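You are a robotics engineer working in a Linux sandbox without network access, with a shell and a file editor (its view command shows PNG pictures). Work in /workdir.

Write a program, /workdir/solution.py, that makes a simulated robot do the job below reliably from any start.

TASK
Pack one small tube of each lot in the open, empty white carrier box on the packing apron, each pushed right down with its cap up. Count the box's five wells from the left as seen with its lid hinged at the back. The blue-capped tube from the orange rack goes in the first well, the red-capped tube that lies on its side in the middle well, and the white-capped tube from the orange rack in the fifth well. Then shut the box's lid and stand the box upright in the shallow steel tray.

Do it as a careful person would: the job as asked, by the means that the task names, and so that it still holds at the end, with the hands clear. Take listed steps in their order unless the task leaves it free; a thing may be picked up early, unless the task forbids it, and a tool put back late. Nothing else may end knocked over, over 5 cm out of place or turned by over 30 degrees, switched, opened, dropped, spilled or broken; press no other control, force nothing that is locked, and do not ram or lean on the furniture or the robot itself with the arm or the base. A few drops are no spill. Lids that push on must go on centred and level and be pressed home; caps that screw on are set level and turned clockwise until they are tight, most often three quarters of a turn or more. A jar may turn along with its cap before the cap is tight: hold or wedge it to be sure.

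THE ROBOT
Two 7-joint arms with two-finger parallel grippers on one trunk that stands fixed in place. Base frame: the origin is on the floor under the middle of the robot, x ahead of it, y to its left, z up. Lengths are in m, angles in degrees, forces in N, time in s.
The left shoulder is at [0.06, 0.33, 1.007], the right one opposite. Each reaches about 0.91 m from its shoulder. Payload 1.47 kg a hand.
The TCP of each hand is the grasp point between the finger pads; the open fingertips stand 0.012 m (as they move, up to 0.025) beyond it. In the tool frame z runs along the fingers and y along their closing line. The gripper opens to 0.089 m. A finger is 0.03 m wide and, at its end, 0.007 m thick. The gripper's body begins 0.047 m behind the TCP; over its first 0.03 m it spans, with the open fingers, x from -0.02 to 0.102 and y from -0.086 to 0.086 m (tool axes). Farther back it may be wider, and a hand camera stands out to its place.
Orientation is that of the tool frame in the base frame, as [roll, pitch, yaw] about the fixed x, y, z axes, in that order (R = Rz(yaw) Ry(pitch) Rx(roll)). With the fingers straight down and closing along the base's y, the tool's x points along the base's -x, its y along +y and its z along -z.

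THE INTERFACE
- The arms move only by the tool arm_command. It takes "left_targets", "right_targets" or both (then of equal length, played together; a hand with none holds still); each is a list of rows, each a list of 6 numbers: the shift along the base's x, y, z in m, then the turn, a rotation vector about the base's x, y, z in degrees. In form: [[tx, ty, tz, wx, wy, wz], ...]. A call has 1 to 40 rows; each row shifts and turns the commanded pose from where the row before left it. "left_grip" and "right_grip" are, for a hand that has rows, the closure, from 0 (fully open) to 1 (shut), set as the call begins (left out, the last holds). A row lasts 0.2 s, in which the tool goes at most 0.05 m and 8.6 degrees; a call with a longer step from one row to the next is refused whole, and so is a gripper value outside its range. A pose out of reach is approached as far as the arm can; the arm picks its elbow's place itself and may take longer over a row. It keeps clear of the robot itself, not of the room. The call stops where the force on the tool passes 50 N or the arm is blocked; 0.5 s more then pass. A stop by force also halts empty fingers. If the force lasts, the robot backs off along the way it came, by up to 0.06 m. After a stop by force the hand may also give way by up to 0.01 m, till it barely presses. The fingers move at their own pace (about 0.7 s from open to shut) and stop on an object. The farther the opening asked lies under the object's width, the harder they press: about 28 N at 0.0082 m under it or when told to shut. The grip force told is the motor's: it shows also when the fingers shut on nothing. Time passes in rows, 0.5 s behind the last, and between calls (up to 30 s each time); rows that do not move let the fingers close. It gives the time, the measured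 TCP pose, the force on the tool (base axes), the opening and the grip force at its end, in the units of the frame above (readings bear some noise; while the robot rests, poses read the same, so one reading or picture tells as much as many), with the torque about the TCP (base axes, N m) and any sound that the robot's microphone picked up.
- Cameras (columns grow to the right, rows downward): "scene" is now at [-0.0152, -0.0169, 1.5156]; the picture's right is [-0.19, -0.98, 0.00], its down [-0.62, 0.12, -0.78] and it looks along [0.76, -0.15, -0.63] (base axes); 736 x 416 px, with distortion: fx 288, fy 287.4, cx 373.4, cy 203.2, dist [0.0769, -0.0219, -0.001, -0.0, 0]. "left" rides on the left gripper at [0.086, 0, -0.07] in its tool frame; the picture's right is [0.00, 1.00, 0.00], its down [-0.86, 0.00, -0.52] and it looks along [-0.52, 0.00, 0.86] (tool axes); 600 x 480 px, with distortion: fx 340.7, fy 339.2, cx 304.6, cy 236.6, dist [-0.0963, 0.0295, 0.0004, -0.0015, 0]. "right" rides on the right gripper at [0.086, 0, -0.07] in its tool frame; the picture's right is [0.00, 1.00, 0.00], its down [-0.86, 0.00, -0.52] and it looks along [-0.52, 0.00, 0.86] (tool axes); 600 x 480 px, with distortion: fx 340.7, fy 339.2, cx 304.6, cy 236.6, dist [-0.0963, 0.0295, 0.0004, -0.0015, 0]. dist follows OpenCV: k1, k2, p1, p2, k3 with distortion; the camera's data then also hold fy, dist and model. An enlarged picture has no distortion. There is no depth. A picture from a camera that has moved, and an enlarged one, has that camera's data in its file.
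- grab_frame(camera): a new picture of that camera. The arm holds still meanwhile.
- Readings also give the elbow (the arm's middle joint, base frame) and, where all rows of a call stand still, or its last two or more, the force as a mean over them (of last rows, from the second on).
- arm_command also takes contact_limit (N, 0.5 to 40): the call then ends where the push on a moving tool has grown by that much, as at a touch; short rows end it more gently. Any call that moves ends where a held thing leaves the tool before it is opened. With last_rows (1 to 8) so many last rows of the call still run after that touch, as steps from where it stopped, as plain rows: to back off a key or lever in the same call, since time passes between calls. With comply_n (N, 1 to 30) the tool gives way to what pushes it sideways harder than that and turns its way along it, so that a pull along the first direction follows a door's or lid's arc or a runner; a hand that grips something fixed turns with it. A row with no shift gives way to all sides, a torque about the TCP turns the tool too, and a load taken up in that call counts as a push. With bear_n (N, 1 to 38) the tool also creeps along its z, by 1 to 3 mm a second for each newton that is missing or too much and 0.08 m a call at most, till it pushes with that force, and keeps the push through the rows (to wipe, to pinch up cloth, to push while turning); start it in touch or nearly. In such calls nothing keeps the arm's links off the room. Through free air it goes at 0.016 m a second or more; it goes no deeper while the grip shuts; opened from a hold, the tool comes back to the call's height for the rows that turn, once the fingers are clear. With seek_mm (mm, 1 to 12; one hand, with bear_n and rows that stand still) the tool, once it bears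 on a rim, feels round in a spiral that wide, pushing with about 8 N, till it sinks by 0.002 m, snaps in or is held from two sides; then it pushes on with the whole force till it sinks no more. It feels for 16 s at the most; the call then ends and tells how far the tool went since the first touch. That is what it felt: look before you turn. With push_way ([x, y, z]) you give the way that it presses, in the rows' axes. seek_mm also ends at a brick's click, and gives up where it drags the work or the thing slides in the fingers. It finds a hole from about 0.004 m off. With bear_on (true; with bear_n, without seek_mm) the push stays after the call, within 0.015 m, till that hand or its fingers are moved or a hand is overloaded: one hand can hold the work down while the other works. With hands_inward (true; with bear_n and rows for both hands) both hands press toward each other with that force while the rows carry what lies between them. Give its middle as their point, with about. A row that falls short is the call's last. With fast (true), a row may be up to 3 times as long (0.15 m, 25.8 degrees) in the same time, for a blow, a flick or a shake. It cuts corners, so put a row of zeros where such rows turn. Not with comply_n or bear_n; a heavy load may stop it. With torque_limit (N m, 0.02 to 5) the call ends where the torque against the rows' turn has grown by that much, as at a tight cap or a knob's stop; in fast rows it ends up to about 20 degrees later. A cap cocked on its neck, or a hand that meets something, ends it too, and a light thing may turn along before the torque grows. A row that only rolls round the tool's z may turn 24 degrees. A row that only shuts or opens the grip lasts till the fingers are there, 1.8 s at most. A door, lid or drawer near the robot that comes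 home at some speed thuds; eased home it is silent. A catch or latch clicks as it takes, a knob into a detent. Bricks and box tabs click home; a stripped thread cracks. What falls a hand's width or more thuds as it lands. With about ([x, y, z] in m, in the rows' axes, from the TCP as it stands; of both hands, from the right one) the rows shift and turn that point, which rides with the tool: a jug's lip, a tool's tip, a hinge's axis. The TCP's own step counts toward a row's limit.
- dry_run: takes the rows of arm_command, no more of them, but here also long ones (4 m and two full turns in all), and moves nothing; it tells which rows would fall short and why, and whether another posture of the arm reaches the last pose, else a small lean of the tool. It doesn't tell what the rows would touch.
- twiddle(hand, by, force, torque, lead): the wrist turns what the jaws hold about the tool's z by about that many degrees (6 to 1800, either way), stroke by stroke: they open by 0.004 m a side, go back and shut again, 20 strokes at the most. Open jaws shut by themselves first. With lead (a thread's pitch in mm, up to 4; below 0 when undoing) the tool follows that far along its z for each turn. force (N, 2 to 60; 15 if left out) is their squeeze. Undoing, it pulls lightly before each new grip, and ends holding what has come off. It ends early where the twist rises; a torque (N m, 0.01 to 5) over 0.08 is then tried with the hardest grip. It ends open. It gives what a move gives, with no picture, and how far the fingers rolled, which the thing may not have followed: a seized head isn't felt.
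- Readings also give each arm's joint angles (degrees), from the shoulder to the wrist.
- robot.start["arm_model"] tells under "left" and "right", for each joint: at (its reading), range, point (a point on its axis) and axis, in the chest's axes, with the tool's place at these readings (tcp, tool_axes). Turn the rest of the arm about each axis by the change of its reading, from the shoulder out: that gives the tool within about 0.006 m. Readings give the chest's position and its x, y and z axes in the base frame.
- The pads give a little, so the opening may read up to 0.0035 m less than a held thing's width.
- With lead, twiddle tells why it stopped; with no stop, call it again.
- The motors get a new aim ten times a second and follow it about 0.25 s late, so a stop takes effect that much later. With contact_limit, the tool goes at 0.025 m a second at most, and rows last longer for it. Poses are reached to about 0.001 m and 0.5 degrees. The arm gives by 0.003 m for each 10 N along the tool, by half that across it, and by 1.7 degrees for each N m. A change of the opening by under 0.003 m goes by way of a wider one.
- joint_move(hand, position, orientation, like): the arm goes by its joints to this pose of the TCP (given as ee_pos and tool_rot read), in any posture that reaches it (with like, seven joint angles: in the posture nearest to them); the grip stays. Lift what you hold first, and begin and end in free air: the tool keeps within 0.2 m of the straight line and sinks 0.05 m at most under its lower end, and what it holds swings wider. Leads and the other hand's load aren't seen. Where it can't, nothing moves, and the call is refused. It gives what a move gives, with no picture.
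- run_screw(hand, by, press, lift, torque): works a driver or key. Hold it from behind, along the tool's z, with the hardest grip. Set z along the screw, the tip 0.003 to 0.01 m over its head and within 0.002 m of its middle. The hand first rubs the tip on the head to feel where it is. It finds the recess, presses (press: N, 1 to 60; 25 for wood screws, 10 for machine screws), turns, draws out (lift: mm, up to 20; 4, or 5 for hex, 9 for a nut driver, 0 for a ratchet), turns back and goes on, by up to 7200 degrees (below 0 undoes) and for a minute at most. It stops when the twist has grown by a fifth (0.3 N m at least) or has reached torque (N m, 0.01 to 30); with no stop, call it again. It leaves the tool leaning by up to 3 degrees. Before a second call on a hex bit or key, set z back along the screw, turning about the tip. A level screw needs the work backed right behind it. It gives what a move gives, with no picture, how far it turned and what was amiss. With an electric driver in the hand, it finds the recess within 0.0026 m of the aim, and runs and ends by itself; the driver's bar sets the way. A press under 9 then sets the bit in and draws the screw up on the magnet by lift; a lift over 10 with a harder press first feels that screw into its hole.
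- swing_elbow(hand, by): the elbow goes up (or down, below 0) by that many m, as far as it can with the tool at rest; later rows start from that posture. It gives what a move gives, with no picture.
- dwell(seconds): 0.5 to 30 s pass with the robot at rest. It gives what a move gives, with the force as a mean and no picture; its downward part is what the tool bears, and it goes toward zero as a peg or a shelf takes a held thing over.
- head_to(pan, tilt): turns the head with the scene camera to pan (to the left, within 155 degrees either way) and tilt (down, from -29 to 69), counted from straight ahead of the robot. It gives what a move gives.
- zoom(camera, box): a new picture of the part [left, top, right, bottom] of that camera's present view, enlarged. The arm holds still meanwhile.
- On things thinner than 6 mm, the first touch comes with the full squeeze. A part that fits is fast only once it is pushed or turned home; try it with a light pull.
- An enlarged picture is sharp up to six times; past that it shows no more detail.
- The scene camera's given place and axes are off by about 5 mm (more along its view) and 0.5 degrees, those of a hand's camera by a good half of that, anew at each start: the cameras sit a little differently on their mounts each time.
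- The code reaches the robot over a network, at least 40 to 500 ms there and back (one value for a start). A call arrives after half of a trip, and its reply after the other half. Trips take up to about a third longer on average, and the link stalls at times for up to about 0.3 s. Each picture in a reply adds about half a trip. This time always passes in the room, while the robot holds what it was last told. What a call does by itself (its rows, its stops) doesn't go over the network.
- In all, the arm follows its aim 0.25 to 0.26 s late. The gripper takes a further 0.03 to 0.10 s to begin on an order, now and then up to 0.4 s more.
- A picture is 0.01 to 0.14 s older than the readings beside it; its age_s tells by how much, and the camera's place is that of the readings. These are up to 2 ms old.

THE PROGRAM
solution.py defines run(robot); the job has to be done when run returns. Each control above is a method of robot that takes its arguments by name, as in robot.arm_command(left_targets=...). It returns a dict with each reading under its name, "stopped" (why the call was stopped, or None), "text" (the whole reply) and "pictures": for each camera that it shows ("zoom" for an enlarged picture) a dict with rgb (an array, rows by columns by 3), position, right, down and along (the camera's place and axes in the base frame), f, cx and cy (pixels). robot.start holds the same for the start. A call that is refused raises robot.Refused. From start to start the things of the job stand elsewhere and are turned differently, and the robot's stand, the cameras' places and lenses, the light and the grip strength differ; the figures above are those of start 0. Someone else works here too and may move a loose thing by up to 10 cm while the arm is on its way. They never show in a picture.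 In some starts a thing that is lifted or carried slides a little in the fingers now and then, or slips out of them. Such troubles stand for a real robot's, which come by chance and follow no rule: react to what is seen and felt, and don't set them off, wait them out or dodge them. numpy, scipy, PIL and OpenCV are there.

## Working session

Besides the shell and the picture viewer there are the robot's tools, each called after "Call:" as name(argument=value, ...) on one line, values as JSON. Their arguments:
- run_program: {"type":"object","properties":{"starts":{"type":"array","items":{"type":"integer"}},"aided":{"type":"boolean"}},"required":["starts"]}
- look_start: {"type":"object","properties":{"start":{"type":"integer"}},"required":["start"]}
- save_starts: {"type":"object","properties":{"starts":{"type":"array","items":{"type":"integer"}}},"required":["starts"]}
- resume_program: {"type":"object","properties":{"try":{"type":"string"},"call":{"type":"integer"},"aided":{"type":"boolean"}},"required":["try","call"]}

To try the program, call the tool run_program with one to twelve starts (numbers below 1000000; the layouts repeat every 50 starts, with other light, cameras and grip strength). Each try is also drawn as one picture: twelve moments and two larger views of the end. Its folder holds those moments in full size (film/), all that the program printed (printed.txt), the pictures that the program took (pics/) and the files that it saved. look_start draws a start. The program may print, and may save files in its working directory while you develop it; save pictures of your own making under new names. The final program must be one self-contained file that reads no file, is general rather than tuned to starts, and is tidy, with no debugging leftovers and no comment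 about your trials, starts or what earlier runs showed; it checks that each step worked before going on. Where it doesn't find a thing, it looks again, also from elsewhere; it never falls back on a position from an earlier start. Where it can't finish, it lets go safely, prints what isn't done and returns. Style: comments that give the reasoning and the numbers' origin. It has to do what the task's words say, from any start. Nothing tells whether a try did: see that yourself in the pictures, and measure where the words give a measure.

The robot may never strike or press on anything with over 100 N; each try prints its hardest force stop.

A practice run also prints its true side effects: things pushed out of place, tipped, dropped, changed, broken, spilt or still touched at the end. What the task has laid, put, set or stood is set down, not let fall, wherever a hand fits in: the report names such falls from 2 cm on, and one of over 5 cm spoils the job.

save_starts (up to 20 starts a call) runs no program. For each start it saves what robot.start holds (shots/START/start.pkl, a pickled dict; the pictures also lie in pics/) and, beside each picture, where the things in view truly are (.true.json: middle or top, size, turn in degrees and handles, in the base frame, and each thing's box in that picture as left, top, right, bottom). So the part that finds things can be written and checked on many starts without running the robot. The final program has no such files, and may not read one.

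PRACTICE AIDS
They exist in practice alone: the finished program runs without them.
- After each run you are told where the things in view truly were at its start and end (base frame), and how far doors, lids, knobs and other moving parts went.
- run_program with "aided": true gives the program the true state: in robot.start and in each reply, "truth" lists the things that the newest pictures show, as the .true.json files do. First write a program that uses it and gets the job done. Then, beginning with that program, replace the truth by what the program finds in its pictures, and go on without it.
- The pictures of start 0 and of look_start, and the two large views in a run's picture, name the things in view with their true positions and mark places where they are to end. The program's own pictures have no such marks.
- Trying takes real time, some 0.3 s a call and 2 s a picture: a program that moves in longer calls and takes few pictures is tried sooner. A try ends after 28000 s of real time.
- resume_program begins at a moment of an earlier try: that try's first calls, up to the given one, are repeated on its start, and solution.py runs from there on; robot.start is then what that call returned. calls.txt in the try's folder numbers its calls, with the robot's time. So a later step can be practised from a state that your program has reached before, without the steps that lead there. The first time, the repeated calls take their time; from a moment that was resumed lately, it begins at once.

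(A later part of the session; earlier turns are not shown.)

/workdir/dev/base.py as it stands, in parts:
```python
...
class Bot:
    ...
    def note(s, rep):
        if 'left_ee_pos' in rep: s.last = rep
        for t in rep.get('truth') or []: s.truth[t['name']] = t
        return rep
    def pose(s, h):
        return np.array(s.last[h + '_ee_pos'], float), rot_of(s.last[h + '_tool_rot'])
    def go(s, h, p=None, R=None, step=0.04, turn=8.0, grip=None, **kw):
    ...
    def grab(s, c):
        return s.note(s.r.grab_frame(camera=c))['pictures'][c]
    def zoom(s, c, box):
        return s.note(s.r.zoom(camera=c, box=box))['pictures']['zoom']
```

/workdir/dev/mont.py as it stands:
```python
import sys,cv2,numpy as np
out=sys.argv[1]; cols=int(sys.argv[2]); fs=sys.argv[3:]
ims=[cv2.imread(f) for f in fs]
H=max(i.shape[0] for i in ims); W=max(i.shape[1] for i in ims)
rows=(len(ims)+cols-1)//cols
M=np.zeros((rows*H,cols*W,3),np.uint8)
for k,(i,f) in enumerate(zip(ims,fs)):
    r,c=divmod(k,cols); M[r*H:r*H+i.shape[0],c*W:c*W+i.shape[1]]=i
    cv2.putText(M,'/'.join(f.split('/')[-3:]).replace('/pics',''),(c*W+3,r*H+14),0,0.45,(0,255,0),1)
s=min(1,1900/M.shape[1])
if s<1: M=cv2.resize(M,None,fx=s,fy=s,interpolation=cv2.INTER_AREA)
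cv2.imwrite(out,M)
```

View /tmp/m.png

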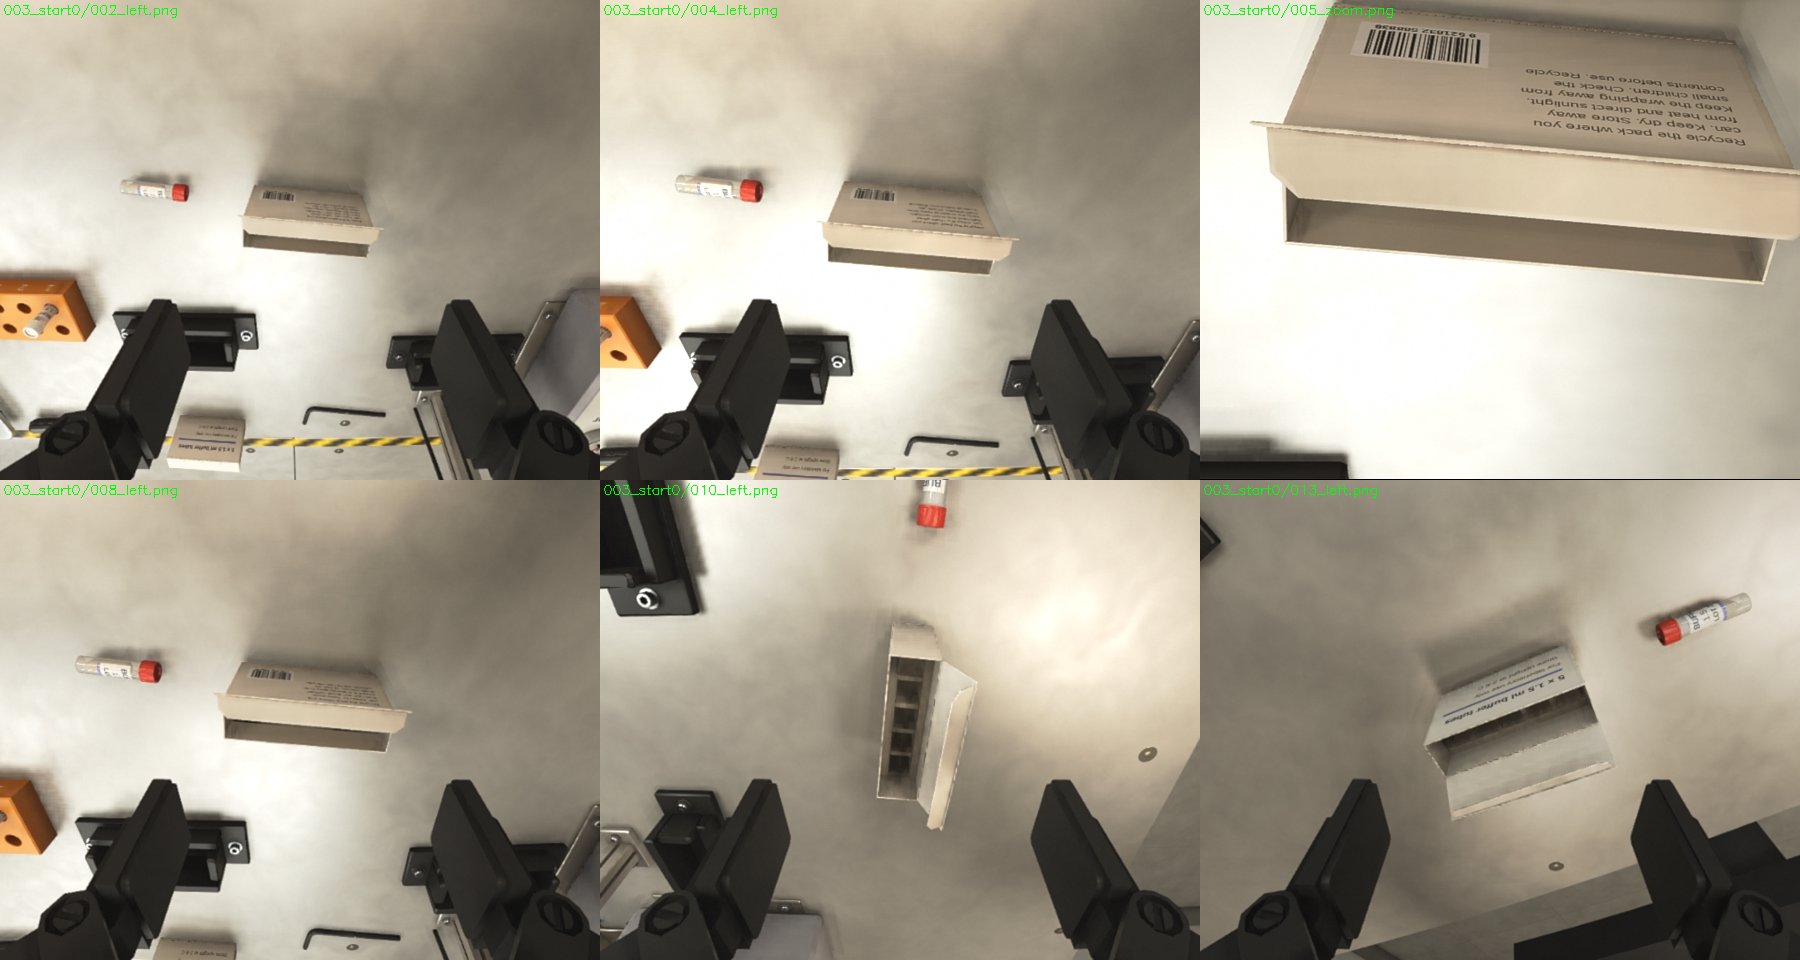

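View /tmp/m2.png

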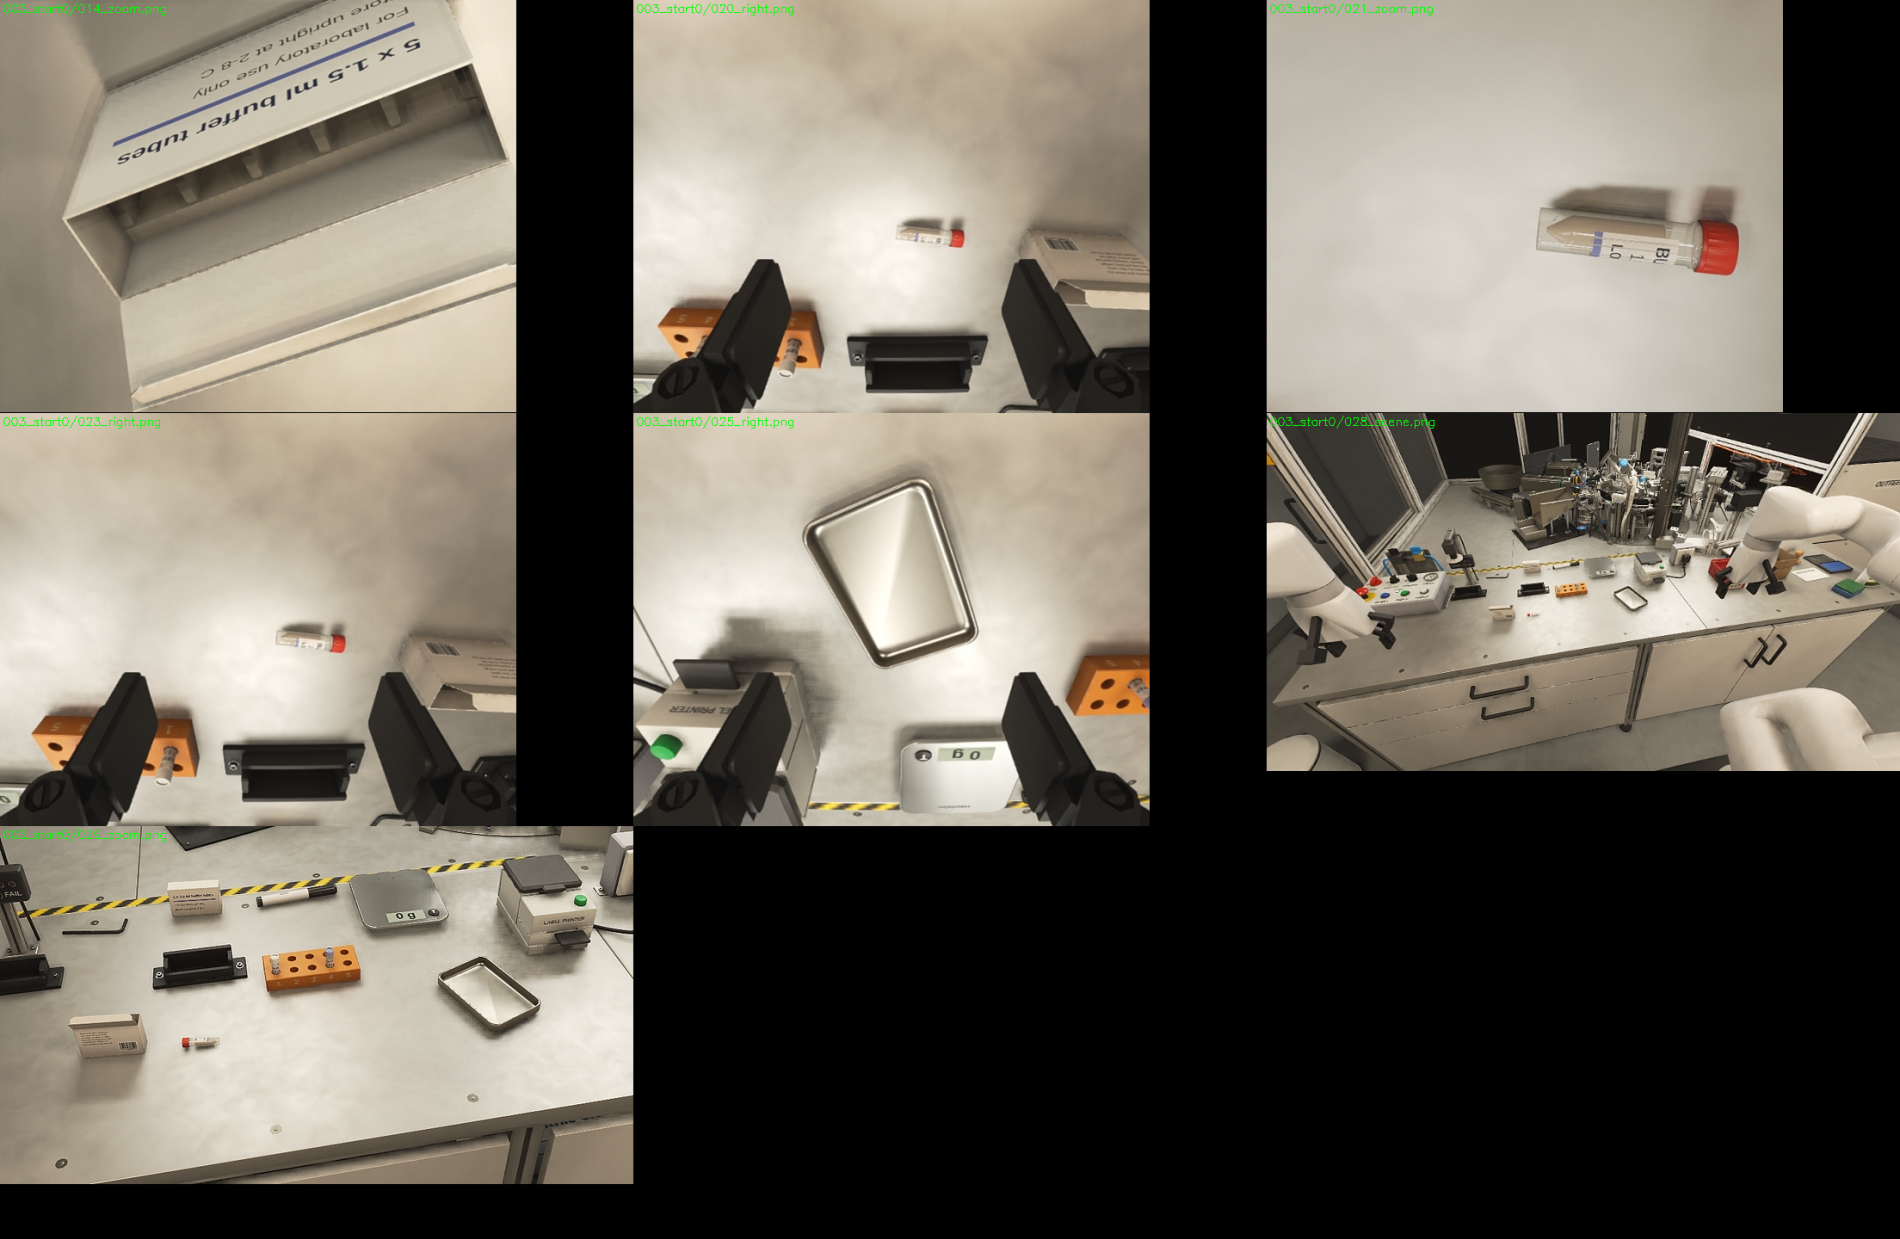

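```bash
cd /workdir; grep -n STOP runs/003_start0/printed.txt; for f in 008_left 010_left 013_left 023_right; do cat runs/003_start0/pics/$f.json; echo; done; ls runs/003_start0/film; python3 -c "
import cv2
a=cv2.imread('runs/003_start0/pics/010_left.png')[120:370,230:420]
cv2.imwrite('/tmp/a.png',cv2.resize(a,None,fx=4,fy=4,interpolation=cv2.INTER_CUBIC))"
```

```text
{"position": [0.6391, 0.1662, 1.0074], "right": [0.0017, 1.0, -0.0028], "down": [0.8818, -0.0002, 0.4717], "along": [0.4717, -0.0033, -0.8817], "f": 340.7, "cx": 304.6, "cy": 236.6, "fy": 339.2, "dist": [-0.0963, 0.0295, 0.0004, -0.0015, 0], "model": "radial", "age_s": 0.065}
{"position": [0.7144, 0.0779, 1.0], "right": [-1.0, -0.0045, 0.0024], "down": [-0.0027, 0.8577, 0.514], "along": [-0.0044, 0.514, -0.8577], "f": 340.7, "cx": 304.6, "cy": 236.6, "fy": 339.2, "dist": [-0.0963, 0.0295, 0.0004, -0.0015, 0], "model": "radial", "age_s": 0.085}
{"position": [0.7899, 0.1224, 0.999], "right": [-0.4988, -0.8668, 0.0033], "down": [-0.7407, 0.4283, 0.5176], "along": [-0.45, 0.2558, -0.8556], "f": 340.7, "cx": 304.6, "cy": 236.6, "fy": 339.2, "dist": [-0.0963, 0.0295, 0.0004, -0.0015, 0], "model": "radial", "age_s": 0.085}
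{"position": [0.5847, 0.0202, 0.9907], "right": [0.0001, 1.0, -0.0004], "down": [0.856, 0.0002, 0.5169], "along": [0.5169, -0.0003, -0.856], "f": 340.7, "cx": 304.6, "cy": 236.6, "fy": 339.2, "dist": [-0.0963, 0.0295, 0.0004, -0.0015, 0], "model": "radial", "age_s": 0.092}
00_0s.png
01_7s.png
02_7s.png
03_14s.png
04_19s.png
05_19s.png
06_25s.png
07_25s.png
08_33s.png
09_33s.png
10_33s.png
11_34s.png
```

View /workdir/runs/003_start0/film.png

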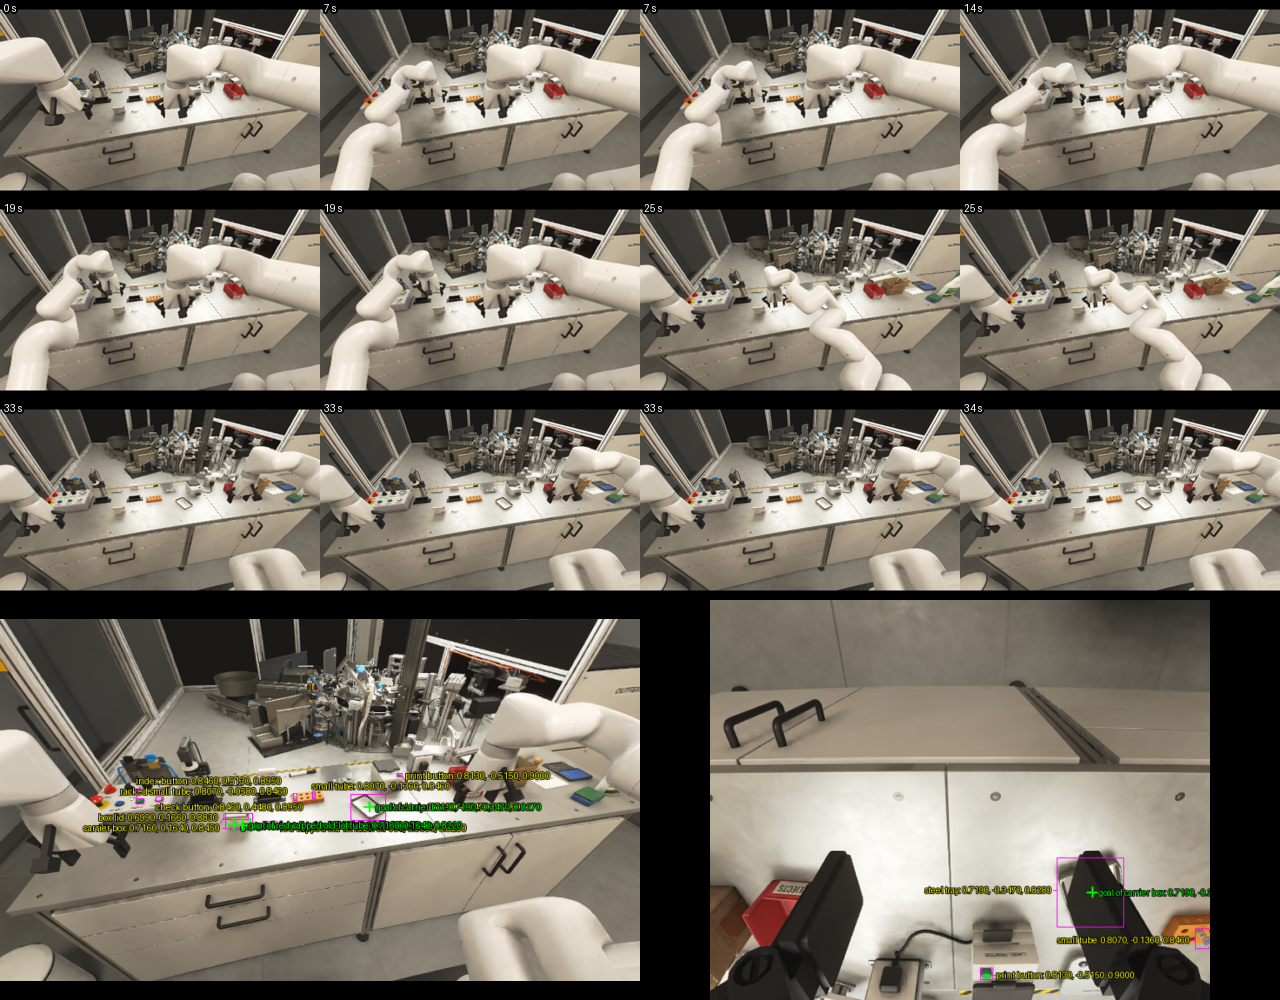

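```bash
cd /workdir; cat > dev/kin.py <<'E'
import numpy as np, pickle
from scipy.spatial.transform import Rotation as Rot
from scipy.optimize import least_squares
class Kin:
    def __init__(s, m, chest=(0,0,1.007)):
        s.q0=np.radians(m['at']); s.lim=np.radians(m['range'])
        s.P=np.array(m['point'])+chest; s.A=np.array(m['axis']); s.A/=np.linalg.norm(s.A,axis=1)[:,None]
        s.tcp=np.array(m['tcp'])+chest; s.Rt=Rot.from_matrix(np.array(m['tool_axes']).T).as_matrix()
    def fk(s,q,full=False):
        R=np.eye(3); t=np.zeros(3); pts=[]; axs=[]
        Ri=Rot.from_rotvec(s.A*(q-s.q0)[:,None]).as_matrix()
        for i in range(7):
            pts.append(R@s.P[i]+t); axs.append(R@s.A[i])
            t=t+R@(s.P[i]-Ri[i]@s.P[i]); R=R@Ri[i]
        if full: return R@s.tcp+t,R@s.Rt,np.array(pts),np.array(axs)
        return R@s.tcp+t,R@s.Rt
    def ik(s,p,R,q,it=80):
        q=q.copy()
        for _ in range(it):
            pp,RR,pts,axs=s.fk(q,True)
            e=np.r_[p-pp,0.3*Rot.from_matrix(R@RR.T).as_rotvec()]
            if np.linalg.norm(e)<2e-4: return q,True
            J=np.vstack([np.cross(axs,pp-pts).T,0.3*axs.T])
            dq=J.T@np.linalg.solve(J@J.T+1e-4*np.eye(6),e)
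            dq*=min(1,0.3/np.abs(dq).max())
            q=np.clip(q+dq,s.lim[:,0],s.lim[:,1])
        return q,False
if __name__=='__main__':
    d=pickle.load(open('shots/0/start.pkl','rb'))
    np.set_printoptions(precision=4,suppress=True)
    for h in('left','right'):
        k=Kin(d['arm_model'][h])
        p,R,pts,axs=k.fk(np.zeros(7),True); print(h,p,R,pts,axs,sep='\n')
        print(np.linalg.norm(np.diff(pts,axis=0),axis=1))
    k=Kin(d['arm_model']['left']); print(k.fk(np.radians([166.6, -53.8, -118.0, 54.6, -45.4, 91.9, -147.3])))
    for q4 in range(0,60,5):
        p,R,pts,axs=k.fk(np.radians([0,0,0,q4,0,0,0]),True); print(q4,np.linalg.norm(pts[4]-pts[0]))
E
python3 dev/kin.py
```

```text
left
[-0.0411  0.33    1.8892]
[[-1.     -0.0001 -0.0002]
 [ 0.0001 -1.     -0.0001]
 [-0.0002 -0.0001  1.    ]]
[[ 0.06    0.33    1.007 ]
 [ 0.06    0.33    1.007 ]
 [ 0.06    0.33    1.3   ]
 [ 0.1125  0.33    1.3   ]
 [ 0.035   0.33    1.6425]
 [ 0.035   0.33    1.6425]
 [-0.041   0.33    1.7394]]
[[ 0.      0.     -1.    ]
 [-0.      1.      0.    ]
 [ 0.0001 -0.     -1.    ]
 [ 0.0001  1.      0.    ]
 [ 0.0002  0.     -1.    ]
 [ 0.0001  1.      0.    ]
 [ 0.0002  0.0001 -1.    ]]
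[0.     0.293  0.0525 0.3511 0.     0.1232]
right
[-0.0411 -0.33    1.8894]
[[-1.     -0.0001 -0.    ]
 [ 0.0001 -1.      0.0001]
 [-0.      0.0001  1.    ]]
[[ 0.06   -0.33    1.007 ]
 [ 0.06   -0.33    1.007 ]
 [ 0.06   -0.33    1.3   ]
 [ 0.1125 -0.3299  1.3   ]
 [ 0.035  -0.3299  1.6426]
 [ 0.035  -0.3299  1.6426]
 [-0.041  -0.33    1.7396]]
[[ 0.      0.      1.    ]
 [ 0.      1.      0.    ]
 [-0.0001  0.      1.    ]
 [-0.      1.     -0.0001]
 [-0.0001 -0.      1.    ]
 [-0.      1.     -0.    ]
 [-0.      0.0001  1.    ]]
[0.     0.293  0.0525 0.3512 0.     0.1232]
(array([0.6951, 0.1645, 0.9791]), array([[-1.    , -0.0006, -0.0005],
       [-0.0006,  1.    , -0.0013],
       [ 0.0005, -0.0013, -1.    ]]))
0 0.635954067276971
5 0.6409355686429232
10 0.6447057081346341
15 0.6472571572268372
20 0.6485849583274015
25 0.6486865320795113
30 0.6475616811857412
35 0.6452125907012524
40 0.6416438247921187
45 0.6368623200033526
50 0.6308773751322869
55 0.6237006378597185
```

```bash
cd /workdir; cat >> dev/base.py <<'E'

def aim(az, lean, top=True):
    a, b = np.radians([lean, az])
    z = np.array([np.sin(a)*np.cos(b), np.sin(a)*np.sin(b), -np.cos(a)])
    x = np.array([np.cos(a)*np.cos(b), np.cos(a)*np.sin(b), np.sin(a)]) * (1 if top else -1)
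    return Rot.from_matrix(np.c_[x, np.cross(z, x), z])
CAM = np.array([0.086, 0, -0.07]); ALONG = np.array([-0.5168, 0, 0.856])
def view(target, R, dist):
    return np.asarray(target) - R.apply(CAM + ALONG * dist)
def show(b, h, tag=''):
    l = b.last
    print(tag, l['time_s'], h, l[h+'_ee_pos'], l[h+'_tool_rot'], 'F', l[h+'_contact_force'], 'open', l[h+'_opening'], l[h+'_grip_force'], 'q', l[h+'_joint angles'], l['stopped'])
def roll(b, h, deg):
    p, R = b.pose(h); n = int(np.ceil(abs(deg)/22))
    w = R.apply([0,0,1.0])*deg/n
    return b.note(b.r.arm_command(**{h+'_targets': [[0,0,0]+[float(x) for x in w]]*n}))
E
cat > dev/ex2.py <<'E'
def run(robot):
    b = Bot(robot); T = b.truth
    box = np.array(T['carrier box']['centre']); yaw = T['carrier box']['yaw']
    roll(b,'left',-180); show(b,'left'); roll(b,'right',180); show(b,'right')
    top = box + [0,0,0.026]
    for az, lean, d in [(yaw+90-20,31,0.16),(yaw, 31,0.16),(yaw,55,0.16),(yaw,10,0.16),(yaw+70,15,0.16)]:
        R = aim(az, lean)
        b.go('left', view(top, R, d), R); show(b,'left')
        b.grab('left'); b.zoom('left',[180,140,430,340])
    # side view of the right gripper
    b.go('left', [0.45,0.25,1.05], aim(0,20))
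    b.go('right', [0.55,-0.1,1.0], aim(0,0)); show(b,'right')
    R = aim(-90, 90+31-45)
    b.go('left', view([0.55,-0.1,1.0], R, 0.25), R); show(b,'left')
    b.grab('left'); b.grab('right')
    for g in (0.6,0.8,1.0):
        b.note(robot.arm_command(right_targets=[[0]*6], right_grip=g)); show(b,'right')
        b.grab('left'); b.grab('right')
    b.zoom('left',[180,140,430,340])
    roll(b,'right',90); b.grab('left'); b.zoom('left',[180,140,430,340])
    b.grab('scene')
E
cat dev/base.py dev/ex2.py > solution.py
```

```text
(no output)
```

Call:
run_program(starts=[15], aided=true)

```text
start 15: the program ran to its end; ended at 44 s after 36 calls; force stops 0; side effects: none; picture: runs/004_start15/film.png
truly, at the start (base frame, m): small tube middle [0.757, -0.236, 0.846], turned -90.0 degrees; first well of the carrier box in dial pocket 4 top [0.633, 0.116, 0.822], turned -57.0 degrees; racked small tube middle [0.757, -0.158, 0.846], turned -90.0 degrees; last well of the carrier box in dial pocket 4 top [0.665, 0.066, 0.822], turned -57.0 degrees; red-capped old-lot tube middle [0.653, -0.047, 0.826], turned 0.0 degrees; middle well of the carrier box in dial pocket 4 top [0.649, 0.091, 0.822], turned -57.0 degrees; box lid middle [0.663, 0.1, 0.883], turned to 120.0 degrees (shut 0.0, open 115.0); carrier box middle [0.649, 0.091, 0.845], turned -57.0 degrees; steel tray middle [0.522, -0.303, 0.828], turned 102.0 degrees
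truly, at the end (base frame, m): small tube middle [0.757, -0.236, 0.846], turned -90.0 degrees; first well of the carrier box in dial pocket 4 top [0.633, 0.116, 0.822], turned -57.0 degrees; racked small tube middle [0.757, -0.158, 0.846], turned -90.0 degrees; last well of the carrier box in dial pocket 4 top [0.665, 0.066, 0.822], turned -57.0 degrees; red-capped old-lot tube middle [0.653, -0.047, 0.826], turned 0.0 degrees; middle well of the carrier box in dial pocket 4 top [0.649, 0.091, 0.822], turned -57.0 degrees; box lid middle [0.663, 0.1, 0.883], turned to 120.0 degrees (shut 0.0, open 115.0); carrier box middle [0.649, 0.091, 0.845], turned -57.0 degrees; steel tray middle [0.522, -0.303, 0.828], turned 102.0 degrees; tube rack middle [0.77, -0.21, 0.831], turned -90.0 degrees; top drawer middle [0.592, 0.09, 0.655], slid to 0.0 (shut 0.0, open 0.34)
truly, parts that move: box lid turns from 0 (shut) to 115 (open) degrees: 120 at the start, 120 to 120 on the way, 120 at the end; box lid turns from 0 (shut) to 115 (open) degrees: 120 at the start, 120 to 120 on the way, 120 at the end; top drawer slides from 0 (shut) to 340 (open) mm: 0 at the start, 0 to 0 on the way, 0 at the end; check button slides from 0 (shut) to 4 (open) mm: -0 at the start, -0 to -0 on the way, -0 at the end; box lid turns from 0 (shut) to 115 (open) degrees: -0 at the start, -0 to -0 on the way, -0 at the end; lower drawer slides from 0 (shut) to 340 (open) mm: 0 at the start, 0 to 0 on the way, 0 at the end
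 2.9 left [0.3517, 0.1702, 1.1373] [-180.0, 0.2, 0.3] F [0.3, 0.5, -0.6] open 0.0887 0.0 q [27.9, -26.1, 0.5, 113.8, 0.3, 92.4, 28.6] None
 5.7 right [0.3485, -0.6069, 1.0765] [-179.9, 0.2, 76.9] F [0.1, 0.5, -0.3] open 0.0888 0.0 q [-175.3, -93.2, 34.6, 105.5, 73.5, 143.6, 175.5] None
 8.5 left [0.6147, 0.0816, 0.9261] [179.9, -30.9, 13.0] F [0.7, 0.3, 0.9] open 0.0887 0.1 q [24.8, 15.7, 3.8, 112.3, -39.2, 34.1, 70.8] None
 12.3 left [0.6281, 0.1231, 0.9276] [-180.0, -31.1, -56.9] F [0.6, -0.5, -0.4] open 0.0887 0.0 q [-23.9, 19.3, 42.5, 115.0, 16.3, 28.0, -55.5] None
 15.0 left [0.6189, 0.1396, 0.9056] [179.6, -54.9, -56.7] F [-0.2, 0.0, -0.6] open 0.0887 0.0 q [-55.7, 41.3, 76.1, 127.4, 45.0, 3.6, -99.4] None
 18.4 left [0.6389, 0.104, 0.9377] [-179.6, -10.3, -57.3] F [0.1, 0.2, 0.2] open 0.0887 0.2 q [-2.2, 26.6, 26.5, 91.9, -7.1, 55.5, -32.7] None
 22.2 left [0.63, 0.0856, 0.9341] [179.7, -14.8, 13.3] F [-1.1, 0.4, 0.1] open 0.0887 0.0 q [17.4, 22.5, 9.9, 96.8, -16.8, 50.4, 49.0] None
 27.4 right [0.3487, -0.6033, 1.0758] [-179.9, 0.1, 77.0] F [-0.2, 0.4, 0.4] open 0.0888 0.1 q [-174.6, -93.4, 34.6, 106.0, 73.2, 143.6, 175.5] None
 31.1 left [0.5508, 0.0317, 1.0762] [-179.9, -76.0, -90.1] F [0.4, 0.8, 0.2] open 0.0887 0.1 q [120.0, -40.0, -93.1, 115.9, 48.5, 43.2, -106.5] None
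 33.8 right [0.3486, -0.6029, 1.0761] [-179.9, 0.1, 77.0] F [-0.9, 0.0, 0.1] open 0.035 0.0 q [-175.3, -93.8, 33.9, 105.9, 73.5, 144.4, 175.2] None
 36.1 right [0.3486, -0.6029, 1.0761] [-179.9, 0.1, 77.0] F [0.6, 0.3, -0.6] open 0.0169 0.0 q [-175.3, -93.8, 33.9, 105.9, 73.5, 144.4, 175.2] None
 38.6 right [0.3486, -0.6029, 1.0761] [-179.9, 0.1, 77.0] F [-0.1, -0.5, 0.1] open 0.0 20.0 q [-175.3, -93.8, 33.9, 105.9, 73.5, 144.4, 175.2] None
```

```bash
cd /workdir; python3 -c "
import pickle
for s in range(20):
    d=pickle.load(open(f'shots/{s}/start.pkl','rb')); print(s,d['left_joint angles'],d['right_joint angles'],d['right_ee_pos'],d['right_tool_rot'], d['pictures']['left']['dist'], d['pictures']['right']['f'])
"; python3 dev/mont.py /tmp/m.png 3 $(ls runs/004_start15/pics/*zoom.png | head -5) $(ls runs/004_start15/pics/*left.png | sed -n 2p)
```

```text
0 [86.3, -42.3, -43.4, 110.0, -28.3, 101.9, -135.0] [57.5, -25.3, -19.8, 115.3, -8.3, 88.7, -140.4] [0.3625, -0.148, 1.1149] [180.0, 0.0, -180.0] [-0.0963  0.0295  0.0004 -0.0015  0.    ] 340.7
1 [55.4, -25.3, -18.6, 120.0, -7.9, 84.1, -140.7] [64.7, -30.0, -25.1, 116.1, -12.3, 91.5, -137.7] [0.354, -0.1669, 1.1221] [180.0, 0.0, 180.0] [-0.0963  0.0295  0.0004 -0.0015  0.    ] 340.7
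2 [51.4, -29.0, -16.3, 112.4, -7.9, 95.6, -143.7] [82.5, -28.6, -48.3, 118.5, -21.2, 82.0, -138.9] [0.4238, -0.1862, 1.058] [-180.0, 0.1, 179.9] [-0.0963  0.0295  0.0004 -0.0015  0.    ] 340.7
3 [84.8, -46.6, -42.2, 114.1, -30.1, 102.1, -134.0] [-46.6, -15.3, 9.3, 113.2, 2.5, 81.9, 142.0] [0.3853, -0.5637, 1.0848] [180.0, 0.0, -180.0] [-0.0963  0.0295  0.0004 -0.0015  0.    ] 340.7
4 [63.4, -32.0, -23.8, 111.9, -12.5, 97.6, -138.8] [-39.1, -13.7, -2.9, 103.8, -0.7, 89.8, 138.1] [0.355, -0.6009, 1.1338] [180.0, 0.0, -180.0] [-0.0963  0.0295  0.0004 -0.0015  0.    ] 340.7
5 [53.7, -21.1, -16.2, 107.5, -5.8, 92.8, -141.8] [78.7, -34.8, -45.9, 123.0, -24.4, 83.4, -138.5] [0.4093, -0.2158, 1.0527] [180.0, 0.0, 179.9] [-0.0963  0.0295  0.0004 -0.0015  0.    ] 340.7
6 [60.5, -29.4, -22.3, 115.3, -10.7, 92.2, -139.6] [63.6, -34.9, -24.9, 120.6, -14.0, 91.6, -137.7] [0.3431, -0.1887, 1.1129] [-180.0, 0.0, -180.0] [-0.0963  0.0295  0.0004 -0.0015  0.    ] 340.7
7 [61.3, -30.9, -23.5, 120.9, -11.8, 87.9, -138.7] [58.0, -27.6, -20.9, 120.8, -9.5, 85.3, -139.9] [0.3596, -0.1553, 1.0906] [180.0, 0.0, 180.0] [-0.0963  0.0295  0.0004 -0.0015  0.    ] 340.7
8 [63.9, -19.5, -23.7, 116.7, -7.8, 81.3, -137.5] [-46.2, -15.1, -0.5, 114.0, -0.1, 81.1, 133.3] [0.3343, -0.6217, 1.0801] [-180.0, 0.0, -180.0] [-0.0963  0.0295  0.0004 -0.0015  0.    ] 340.7
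9 [87.3, -35.8, -49.5, 117.4, -26.4, 88.0, -135.2] [-19.9, 7.9, -23.3, 93.5, 3.2, 79.2, 136.4] [0.4477, -0.6706, 1.0558] [-180.0, 0.0, -180.0] [-0.0963  0.0295  0.0004 -0.0015  0.    ] 340.7
10 [81.5, -24.7, -47.6, 116.3, -18.2, 81.4, -140.6] [79.4, -33.6, -46.1, 121.7, -23.7, 83.6, -138.7] [0.4123, -0.21, 1.057] [-180.0, 0.0, 179.9] [-0.0963  0.0295  0.0004 -0.0015  0.    ] 340.7
11 [63.4, -18.1, -22.7, 106.1, -6.9, 90.7, -138.4] [-45.0, -14.4, 0.5, 107.9, 0.2, 86.5, 135.5] [0.3462, -0.61, 1.1134] [-180.0, 0.0, 180.0] [-0.0963  0.0295  0.0004 -0.0015  0.    ] 340.7
12 [47.8, -22.5, -12.4, 108.5, -4.7, 93.6, -144.0] [-26.6, 10.4, -13.9, 76.2, 2.5, 93.7, 139.9] [0.4645, -0.6507, 1.1384] [180.0, 0.0, -180.0] [-0.0963  0.0295  0.0004 -0.0015  0.    ] 340.7
13 [69.2, -27.9, -39.6, 121.3, -17.5, 81.4, -144.2] [-21.0, 8.1, -21.0, 89.6, 2.9, 82.9, 137.8] [0.4548, -0.6624, 1.0779] [180.0, 0.0, -180.0] [-0.0963  0.0295  0.0004 -0.0015  0.    ] 340.7
14 [38.0, -20.4, -15.2, 120.8, -5.3, 79.0, -155.3] [79.7, -32.8, -45.9, 120.0, -23.0, 84.6, -138.9] [0.4136, -0.2073, 1.0651] [-180.0, 0.0, 180.0] [-0.0963  0.0295  0.0004 -0.0015  0.    ] 340.7
15 [68.5, -30.9, -27.2, 113.4, -13.6, 94.4, -136.4] [-43.7, -15.2, -0.1, 114.7, 0.0, 80.5, 136.2] [0.3492, -0.6071, 1.0766] [180.0, 0.0, -180.0] [-0.0963  0.0295  0.0004 -0.0015  0.    ] 340.7
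16 [58.9, -21.9, -31.5, 119.7, -11.4, 79.4, -148.6] [-37.9, -14.2, -2.4, 106.8, -0.6, 87.4, 139.8] [0.3634, -0.5914, 1.119] [-180.0, 0.0, -180.0] [-0.0963  0.0295  0.0004 -0.0015  0.    ] 340.7
17 [76.7, -39.7, -43.1, 122.1, -25.9, 89.2, -138.6] [58.0, -24.0, -20.1, 117.7, -8.1, 85.0, -139.8] [0.3668, -0.1374, 1.0944] [-180.0, 0.0, 180.0] [-0.0963  0.0295  0.0004 -0.0015  0.    ] 340.7
18 [63.4, -32.8, -23.9, 113.0, -12.8, 97.3, -138.7] [-38.6, -13.8, -2.7, 104.6, -0.6, 89.2, 138.8] [0.3584, -0.5971, 1.13] [-180.0, 0.0, 180.0] [-0.0963  0.0295  0.0004 -0.0015  0.    ] 340.7
19 [53.3, -21.3, -16.0, 116.9, -5.8, 83.7, -141.0] [-41.4, -14.9, -2.1, 111.1, -0.5, 83.7, 136.6] [0.3485, -0.6077, 1.0966] [180.0, 0.0, 180.0] [-0.0963  0.0295  0.0004 -0.0015  0.    ] 340.7
```

View /tmp/m.png

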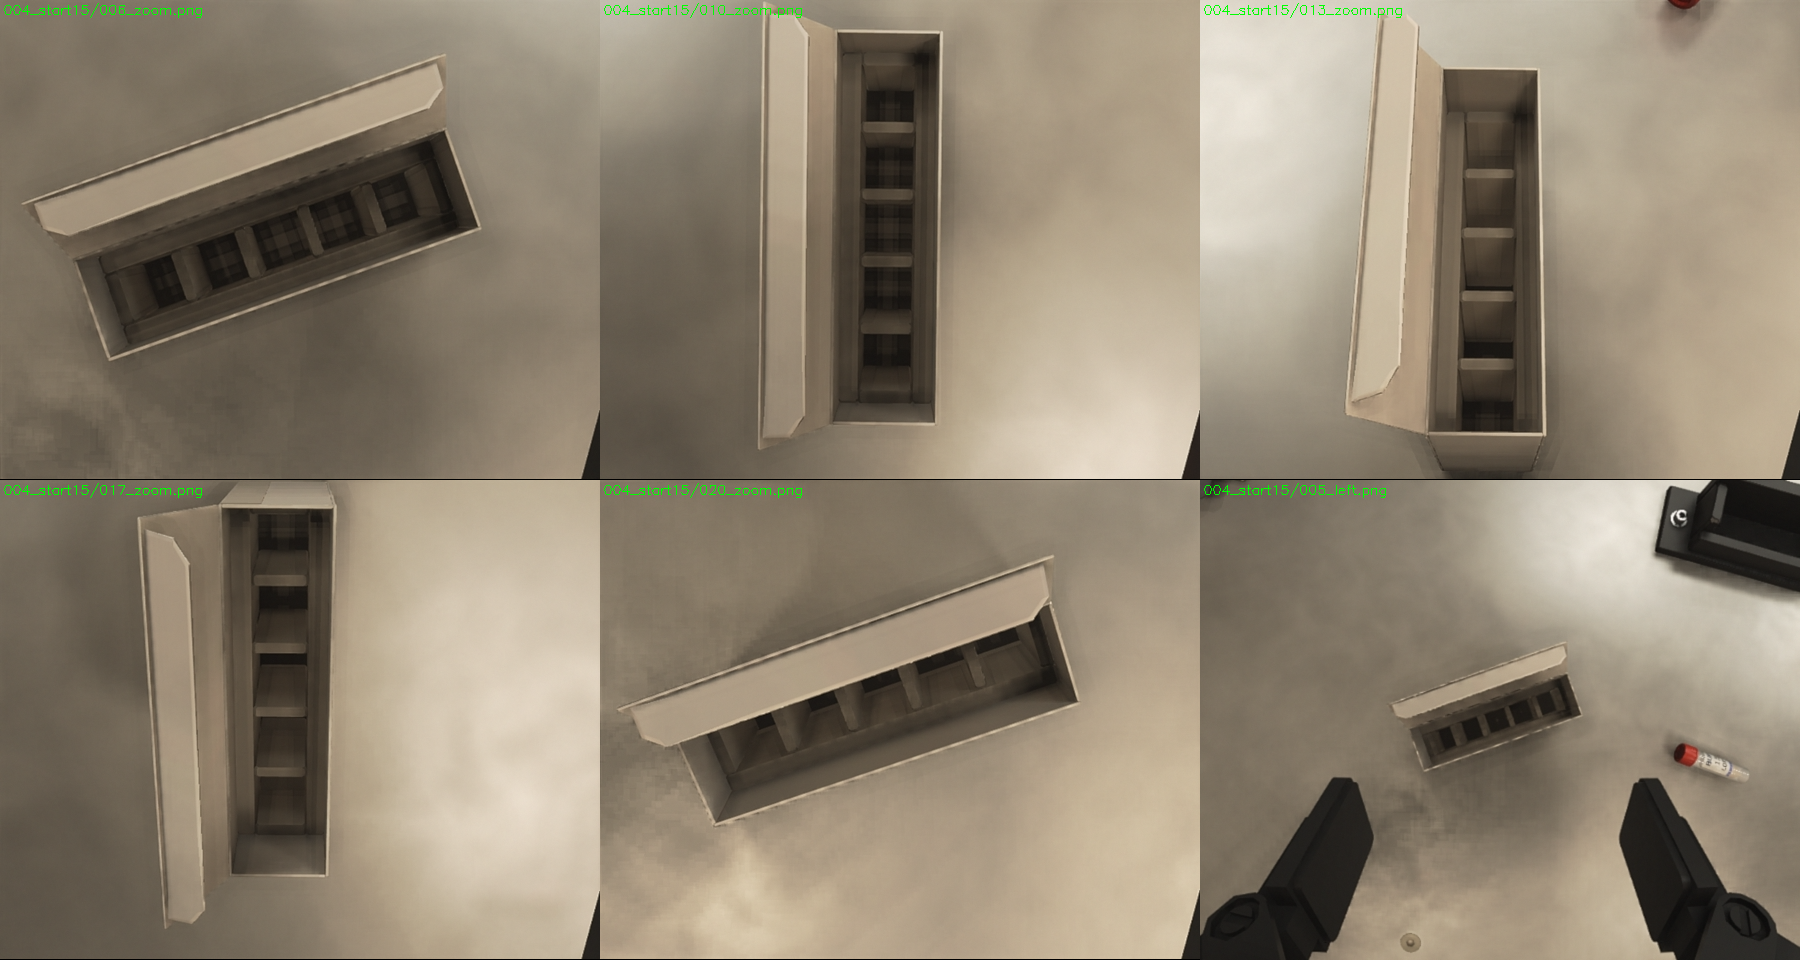

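```bash
cd /workdir; cat > dev/tri.py <<'E'
import json,numpy as np,cv2
def cam(f): 
    c=json.load(open(f)); return {k:(np.array(v) if isinstance(v,list) else v) for k,v in c.items()}
def ray(c,u,v):
    if 'dist' in c:
        K=np.array([[c['f'],0,c['cx']],[0,c['fy'],c['cy']],[0,0,1]])
        x,y=cv2.undistortPoints(np.array([[[u,v]]],float),K,np.array(c['dist'],float))[0,0]
    else: x,y=(u-c['cx'])/c['f'],(v-c['cy'])/c['f']
    d=c['along']+x*c['right']+y*c['down']; return c['position'],d/np.linalg.norm(d)
def tri(obs):
    A=np.zeros((3,3));b=np.zeros(3);rs=[ray(*o) for o in obs]
    for p,d in rs: M=np.eye(3)-np.outer(d,d);A+=M;b+=M@p
    x=np.linalg.solve(A,b); return x,[round(1000*np.linalg.norm(np.cross(x-p,d)),2) for p,d in rs]
E
python3 - <<'E'
import sys; sys.path.insert(0,'dev')
from tri import *
np.set_printoptions(precision=1,suppress=True)
D='runs/004_start15/pics/'
a,b,c,d,e=[cam(D+n+'_zoom.json') for n in('010','013','017','006','020')]
y=np.radians(-57);R=np.array([[np.cos(y),np.sin(y),0],[-np.sin(y),np.cos(y),0],[0,0,1]]);o=np.array([.649,.091,.82])
def p(n,*obs):
    x,r=tri(obs);print(n,1000*R@(x-o),r)
p('rim bf',(a,236,31),(b,243,69),(c,221,26),(d,446,130))
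p('rim ff',(a,342,32),(b,338,69),(c,335,28),(d,480,229),(e,478,222))
p('rim fn',(a,335,423),(b,346,434),(c,326,396),(d,109,359),(e,115,345))
p('rim bn',(a,231,422),(b,228,433),(c,232,395),(d,76,260))
p('div',(a,288,127),(b,289,173),(c,281,100))
p('div',(a,288,194),(b,288,232),(c,280,168))
p('div',(a,287,261),(b,287,296),(c,280,232))
p('div',(a,286,328),(b,286,364),(c,280,292))
p('divL',(a,263,194),(b,262,232),(c,254,168))
p('divR',(a,313,194),(b,314,232),(c,306,168))
p('lid n',(a,159,448),(b,146,413),(c,165,448),(d,23,204),(e,19,231))
p('lid f',(c,139,38),(d,446,55),(e,453,76))
p('flap tip n',(a,204,418),(b,199,367),(c,204,431),(d,73,235),(e,67,266))
p('flap tip f',(a,208,37),(c,188,83),(d,430,108),(e,434,138))
p('flap ch n',(a,196,436),(b,185,391),(c,197,443),(d,47,231),(e,41,260))
E
```

```text
rim bf [39.7 13.1 50.5] [np.float64(0.9), np.float64(0.77), np.float64(0.89), np.float64(2.45)]
rim ff [38.6 -8.1 52.4] [np.float64(1.17), np.float64(1.09), np.float64(1.72), np.float64(2.08), np.float64(1.6)]
rim fn [-39.4  -7.2  53.3] [np.float64(1.41), np.float64(0.44), np.float64(1.67), np.float64(1.98), np.float64(1.42)]
rim bn [-39.1  13.8  51.7] [np.float64(0.99), np.float64(0.56), np.float64(0.78), np.float64(2.23)]
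div [23.1  3.4 33.8] [np.float64(0.17), np.float64(0.25), np.float64(0.35)]
div [ 8.2  3.6 34. ] [np.float64(0.16), np.float64(0.24), np.float64(0.13)]
div [-6.8  3.8 34. ] [np.float64(0.12), np.float64(0.21), np.float64(0.1)]
div [-21.8   4.   34. ] [np.float64(0.11), np.float64(0.17), np.float64(0.08)]
divL [ 8.2  9.3 34. ] [np.float64(0.27), np.float64(0.34), np.float64(0.13)]
divR [ 8.2 -2.1 34. ] [np.float64(0.11), np.float64(0.13), np.float64(0.14)]
lid n [-39.1  24.7  72.1] [np.float64(1.21), np.float64(0.69), np.float64(1.72), np.float64(1.86), np.float64(1.44)]
lid f [39.2 23.7 68.2] [np.float64(2.15), np.float64(0.82), np.float64(1.35)]
flap tip n [-32.7  16.5  75.2] [np.float64(0.9), np.float64(0.67), np.float64(1.44), np.float64(1.59), np.float64(1.35)]
flap tip f [32.7 15.8 73.5] [np.float64(1.25), np.float64(1.74), np.float64(1.55), np.float64(1.42)]
flap ch n [-36.5  18.5  74.1] [np.float64(0.95), np.float64(0.84), np.float64(1.51), np.float64(1.56), np.float64(1.54)]
```

```bash
cd /workdir; cat >> dev/base.py <<'E'
def jm(b, h, p, R, like):
    return b.note(b.r.joint_move(hand=h, position=[float(x) for x in p], orientation=[float(x) for x in R.as_euler('xyz', degrees=True)], like=like))
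def grip(b, h, g):
    return b.note(b.r.arm_command(**{h+'_targets': [[0]*6], h+'_grip': g}))
def ready(b):
    jm(b,'left',[0.42,0.38,1.08],aim(0,31),[-10,0,0,100,0,50,0]); show(b,'left')
    jm(b,'right',[0.42,-0.38,1.08],aim(0,31),[-10,0,0,100,0,50,0]); show(b,'right')
E
cat > dev/ex3.py <<'E'
def run(robot):
    b = Bot(robot); T = b.truth
    ready(b)
    b.grab('scene'); b.grab('left'); b.grab('right')
    P=np.array([0.55,-0.1,0.98])
    b.go('right', P, aim(0,0)); show(b,'right')
    R = aim(-90, 90+31-35)
    b.go('left', view(P, R, 0.27), R); show(b,'left')
    b.grab('left'); b.grab('right'); b.zoom('left',[230,180,380,300])
    for g in (0.3,0.6,0.75,0.85,1.0):
        grip(b,'right',g); show(b,'right')
        b.grab('left'); b.grab('right'); b.zoom('left',[230,180,380,300])
    roll(b,'right',-90); show(b,'right'); b.grab('left'); b.zoom('left',[230,180,380,300])
    for g in (0.85,0.6,0.0):
        grip(b,'right',g); show(b,'right')
        b.grab('left'); b.zoom('left',[230,180,380,300])
    b.grab('scene')
    # small-step accuracy
    for d in ([0.0005,0,0],[0.0005,0,0],[0,0.0005,0],[0,-0.001,0],[0,0,0.0003],[0,0,0],[0,0,0],[-0.002,0,0],[0,0,0]):
        b.note(robot.arm_command(right_targets=[d+[0,0,0]])); show(b,'right',str(d))
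    # how near may the hands come
    b.go('right', [0.58,-0.1,0.93], aim(90,40)); show(b,'right')
    b.go('left', [0.58,0.1,0.93], aim(-90,40)); show(b,'left')
    grip(b,'left',0.8); grip(b,'right',0.8)
    for k in range(8):
        p,_=b.pose('left'); rep=b.go('left', p+[0,-0.02,0], contact_limit=4); show(b,'left')
    print(rep['text'])
    b.grab('scene')
E
cat dev/base.py dev/ex3.py > solution.py
```

```text
(no output)
```

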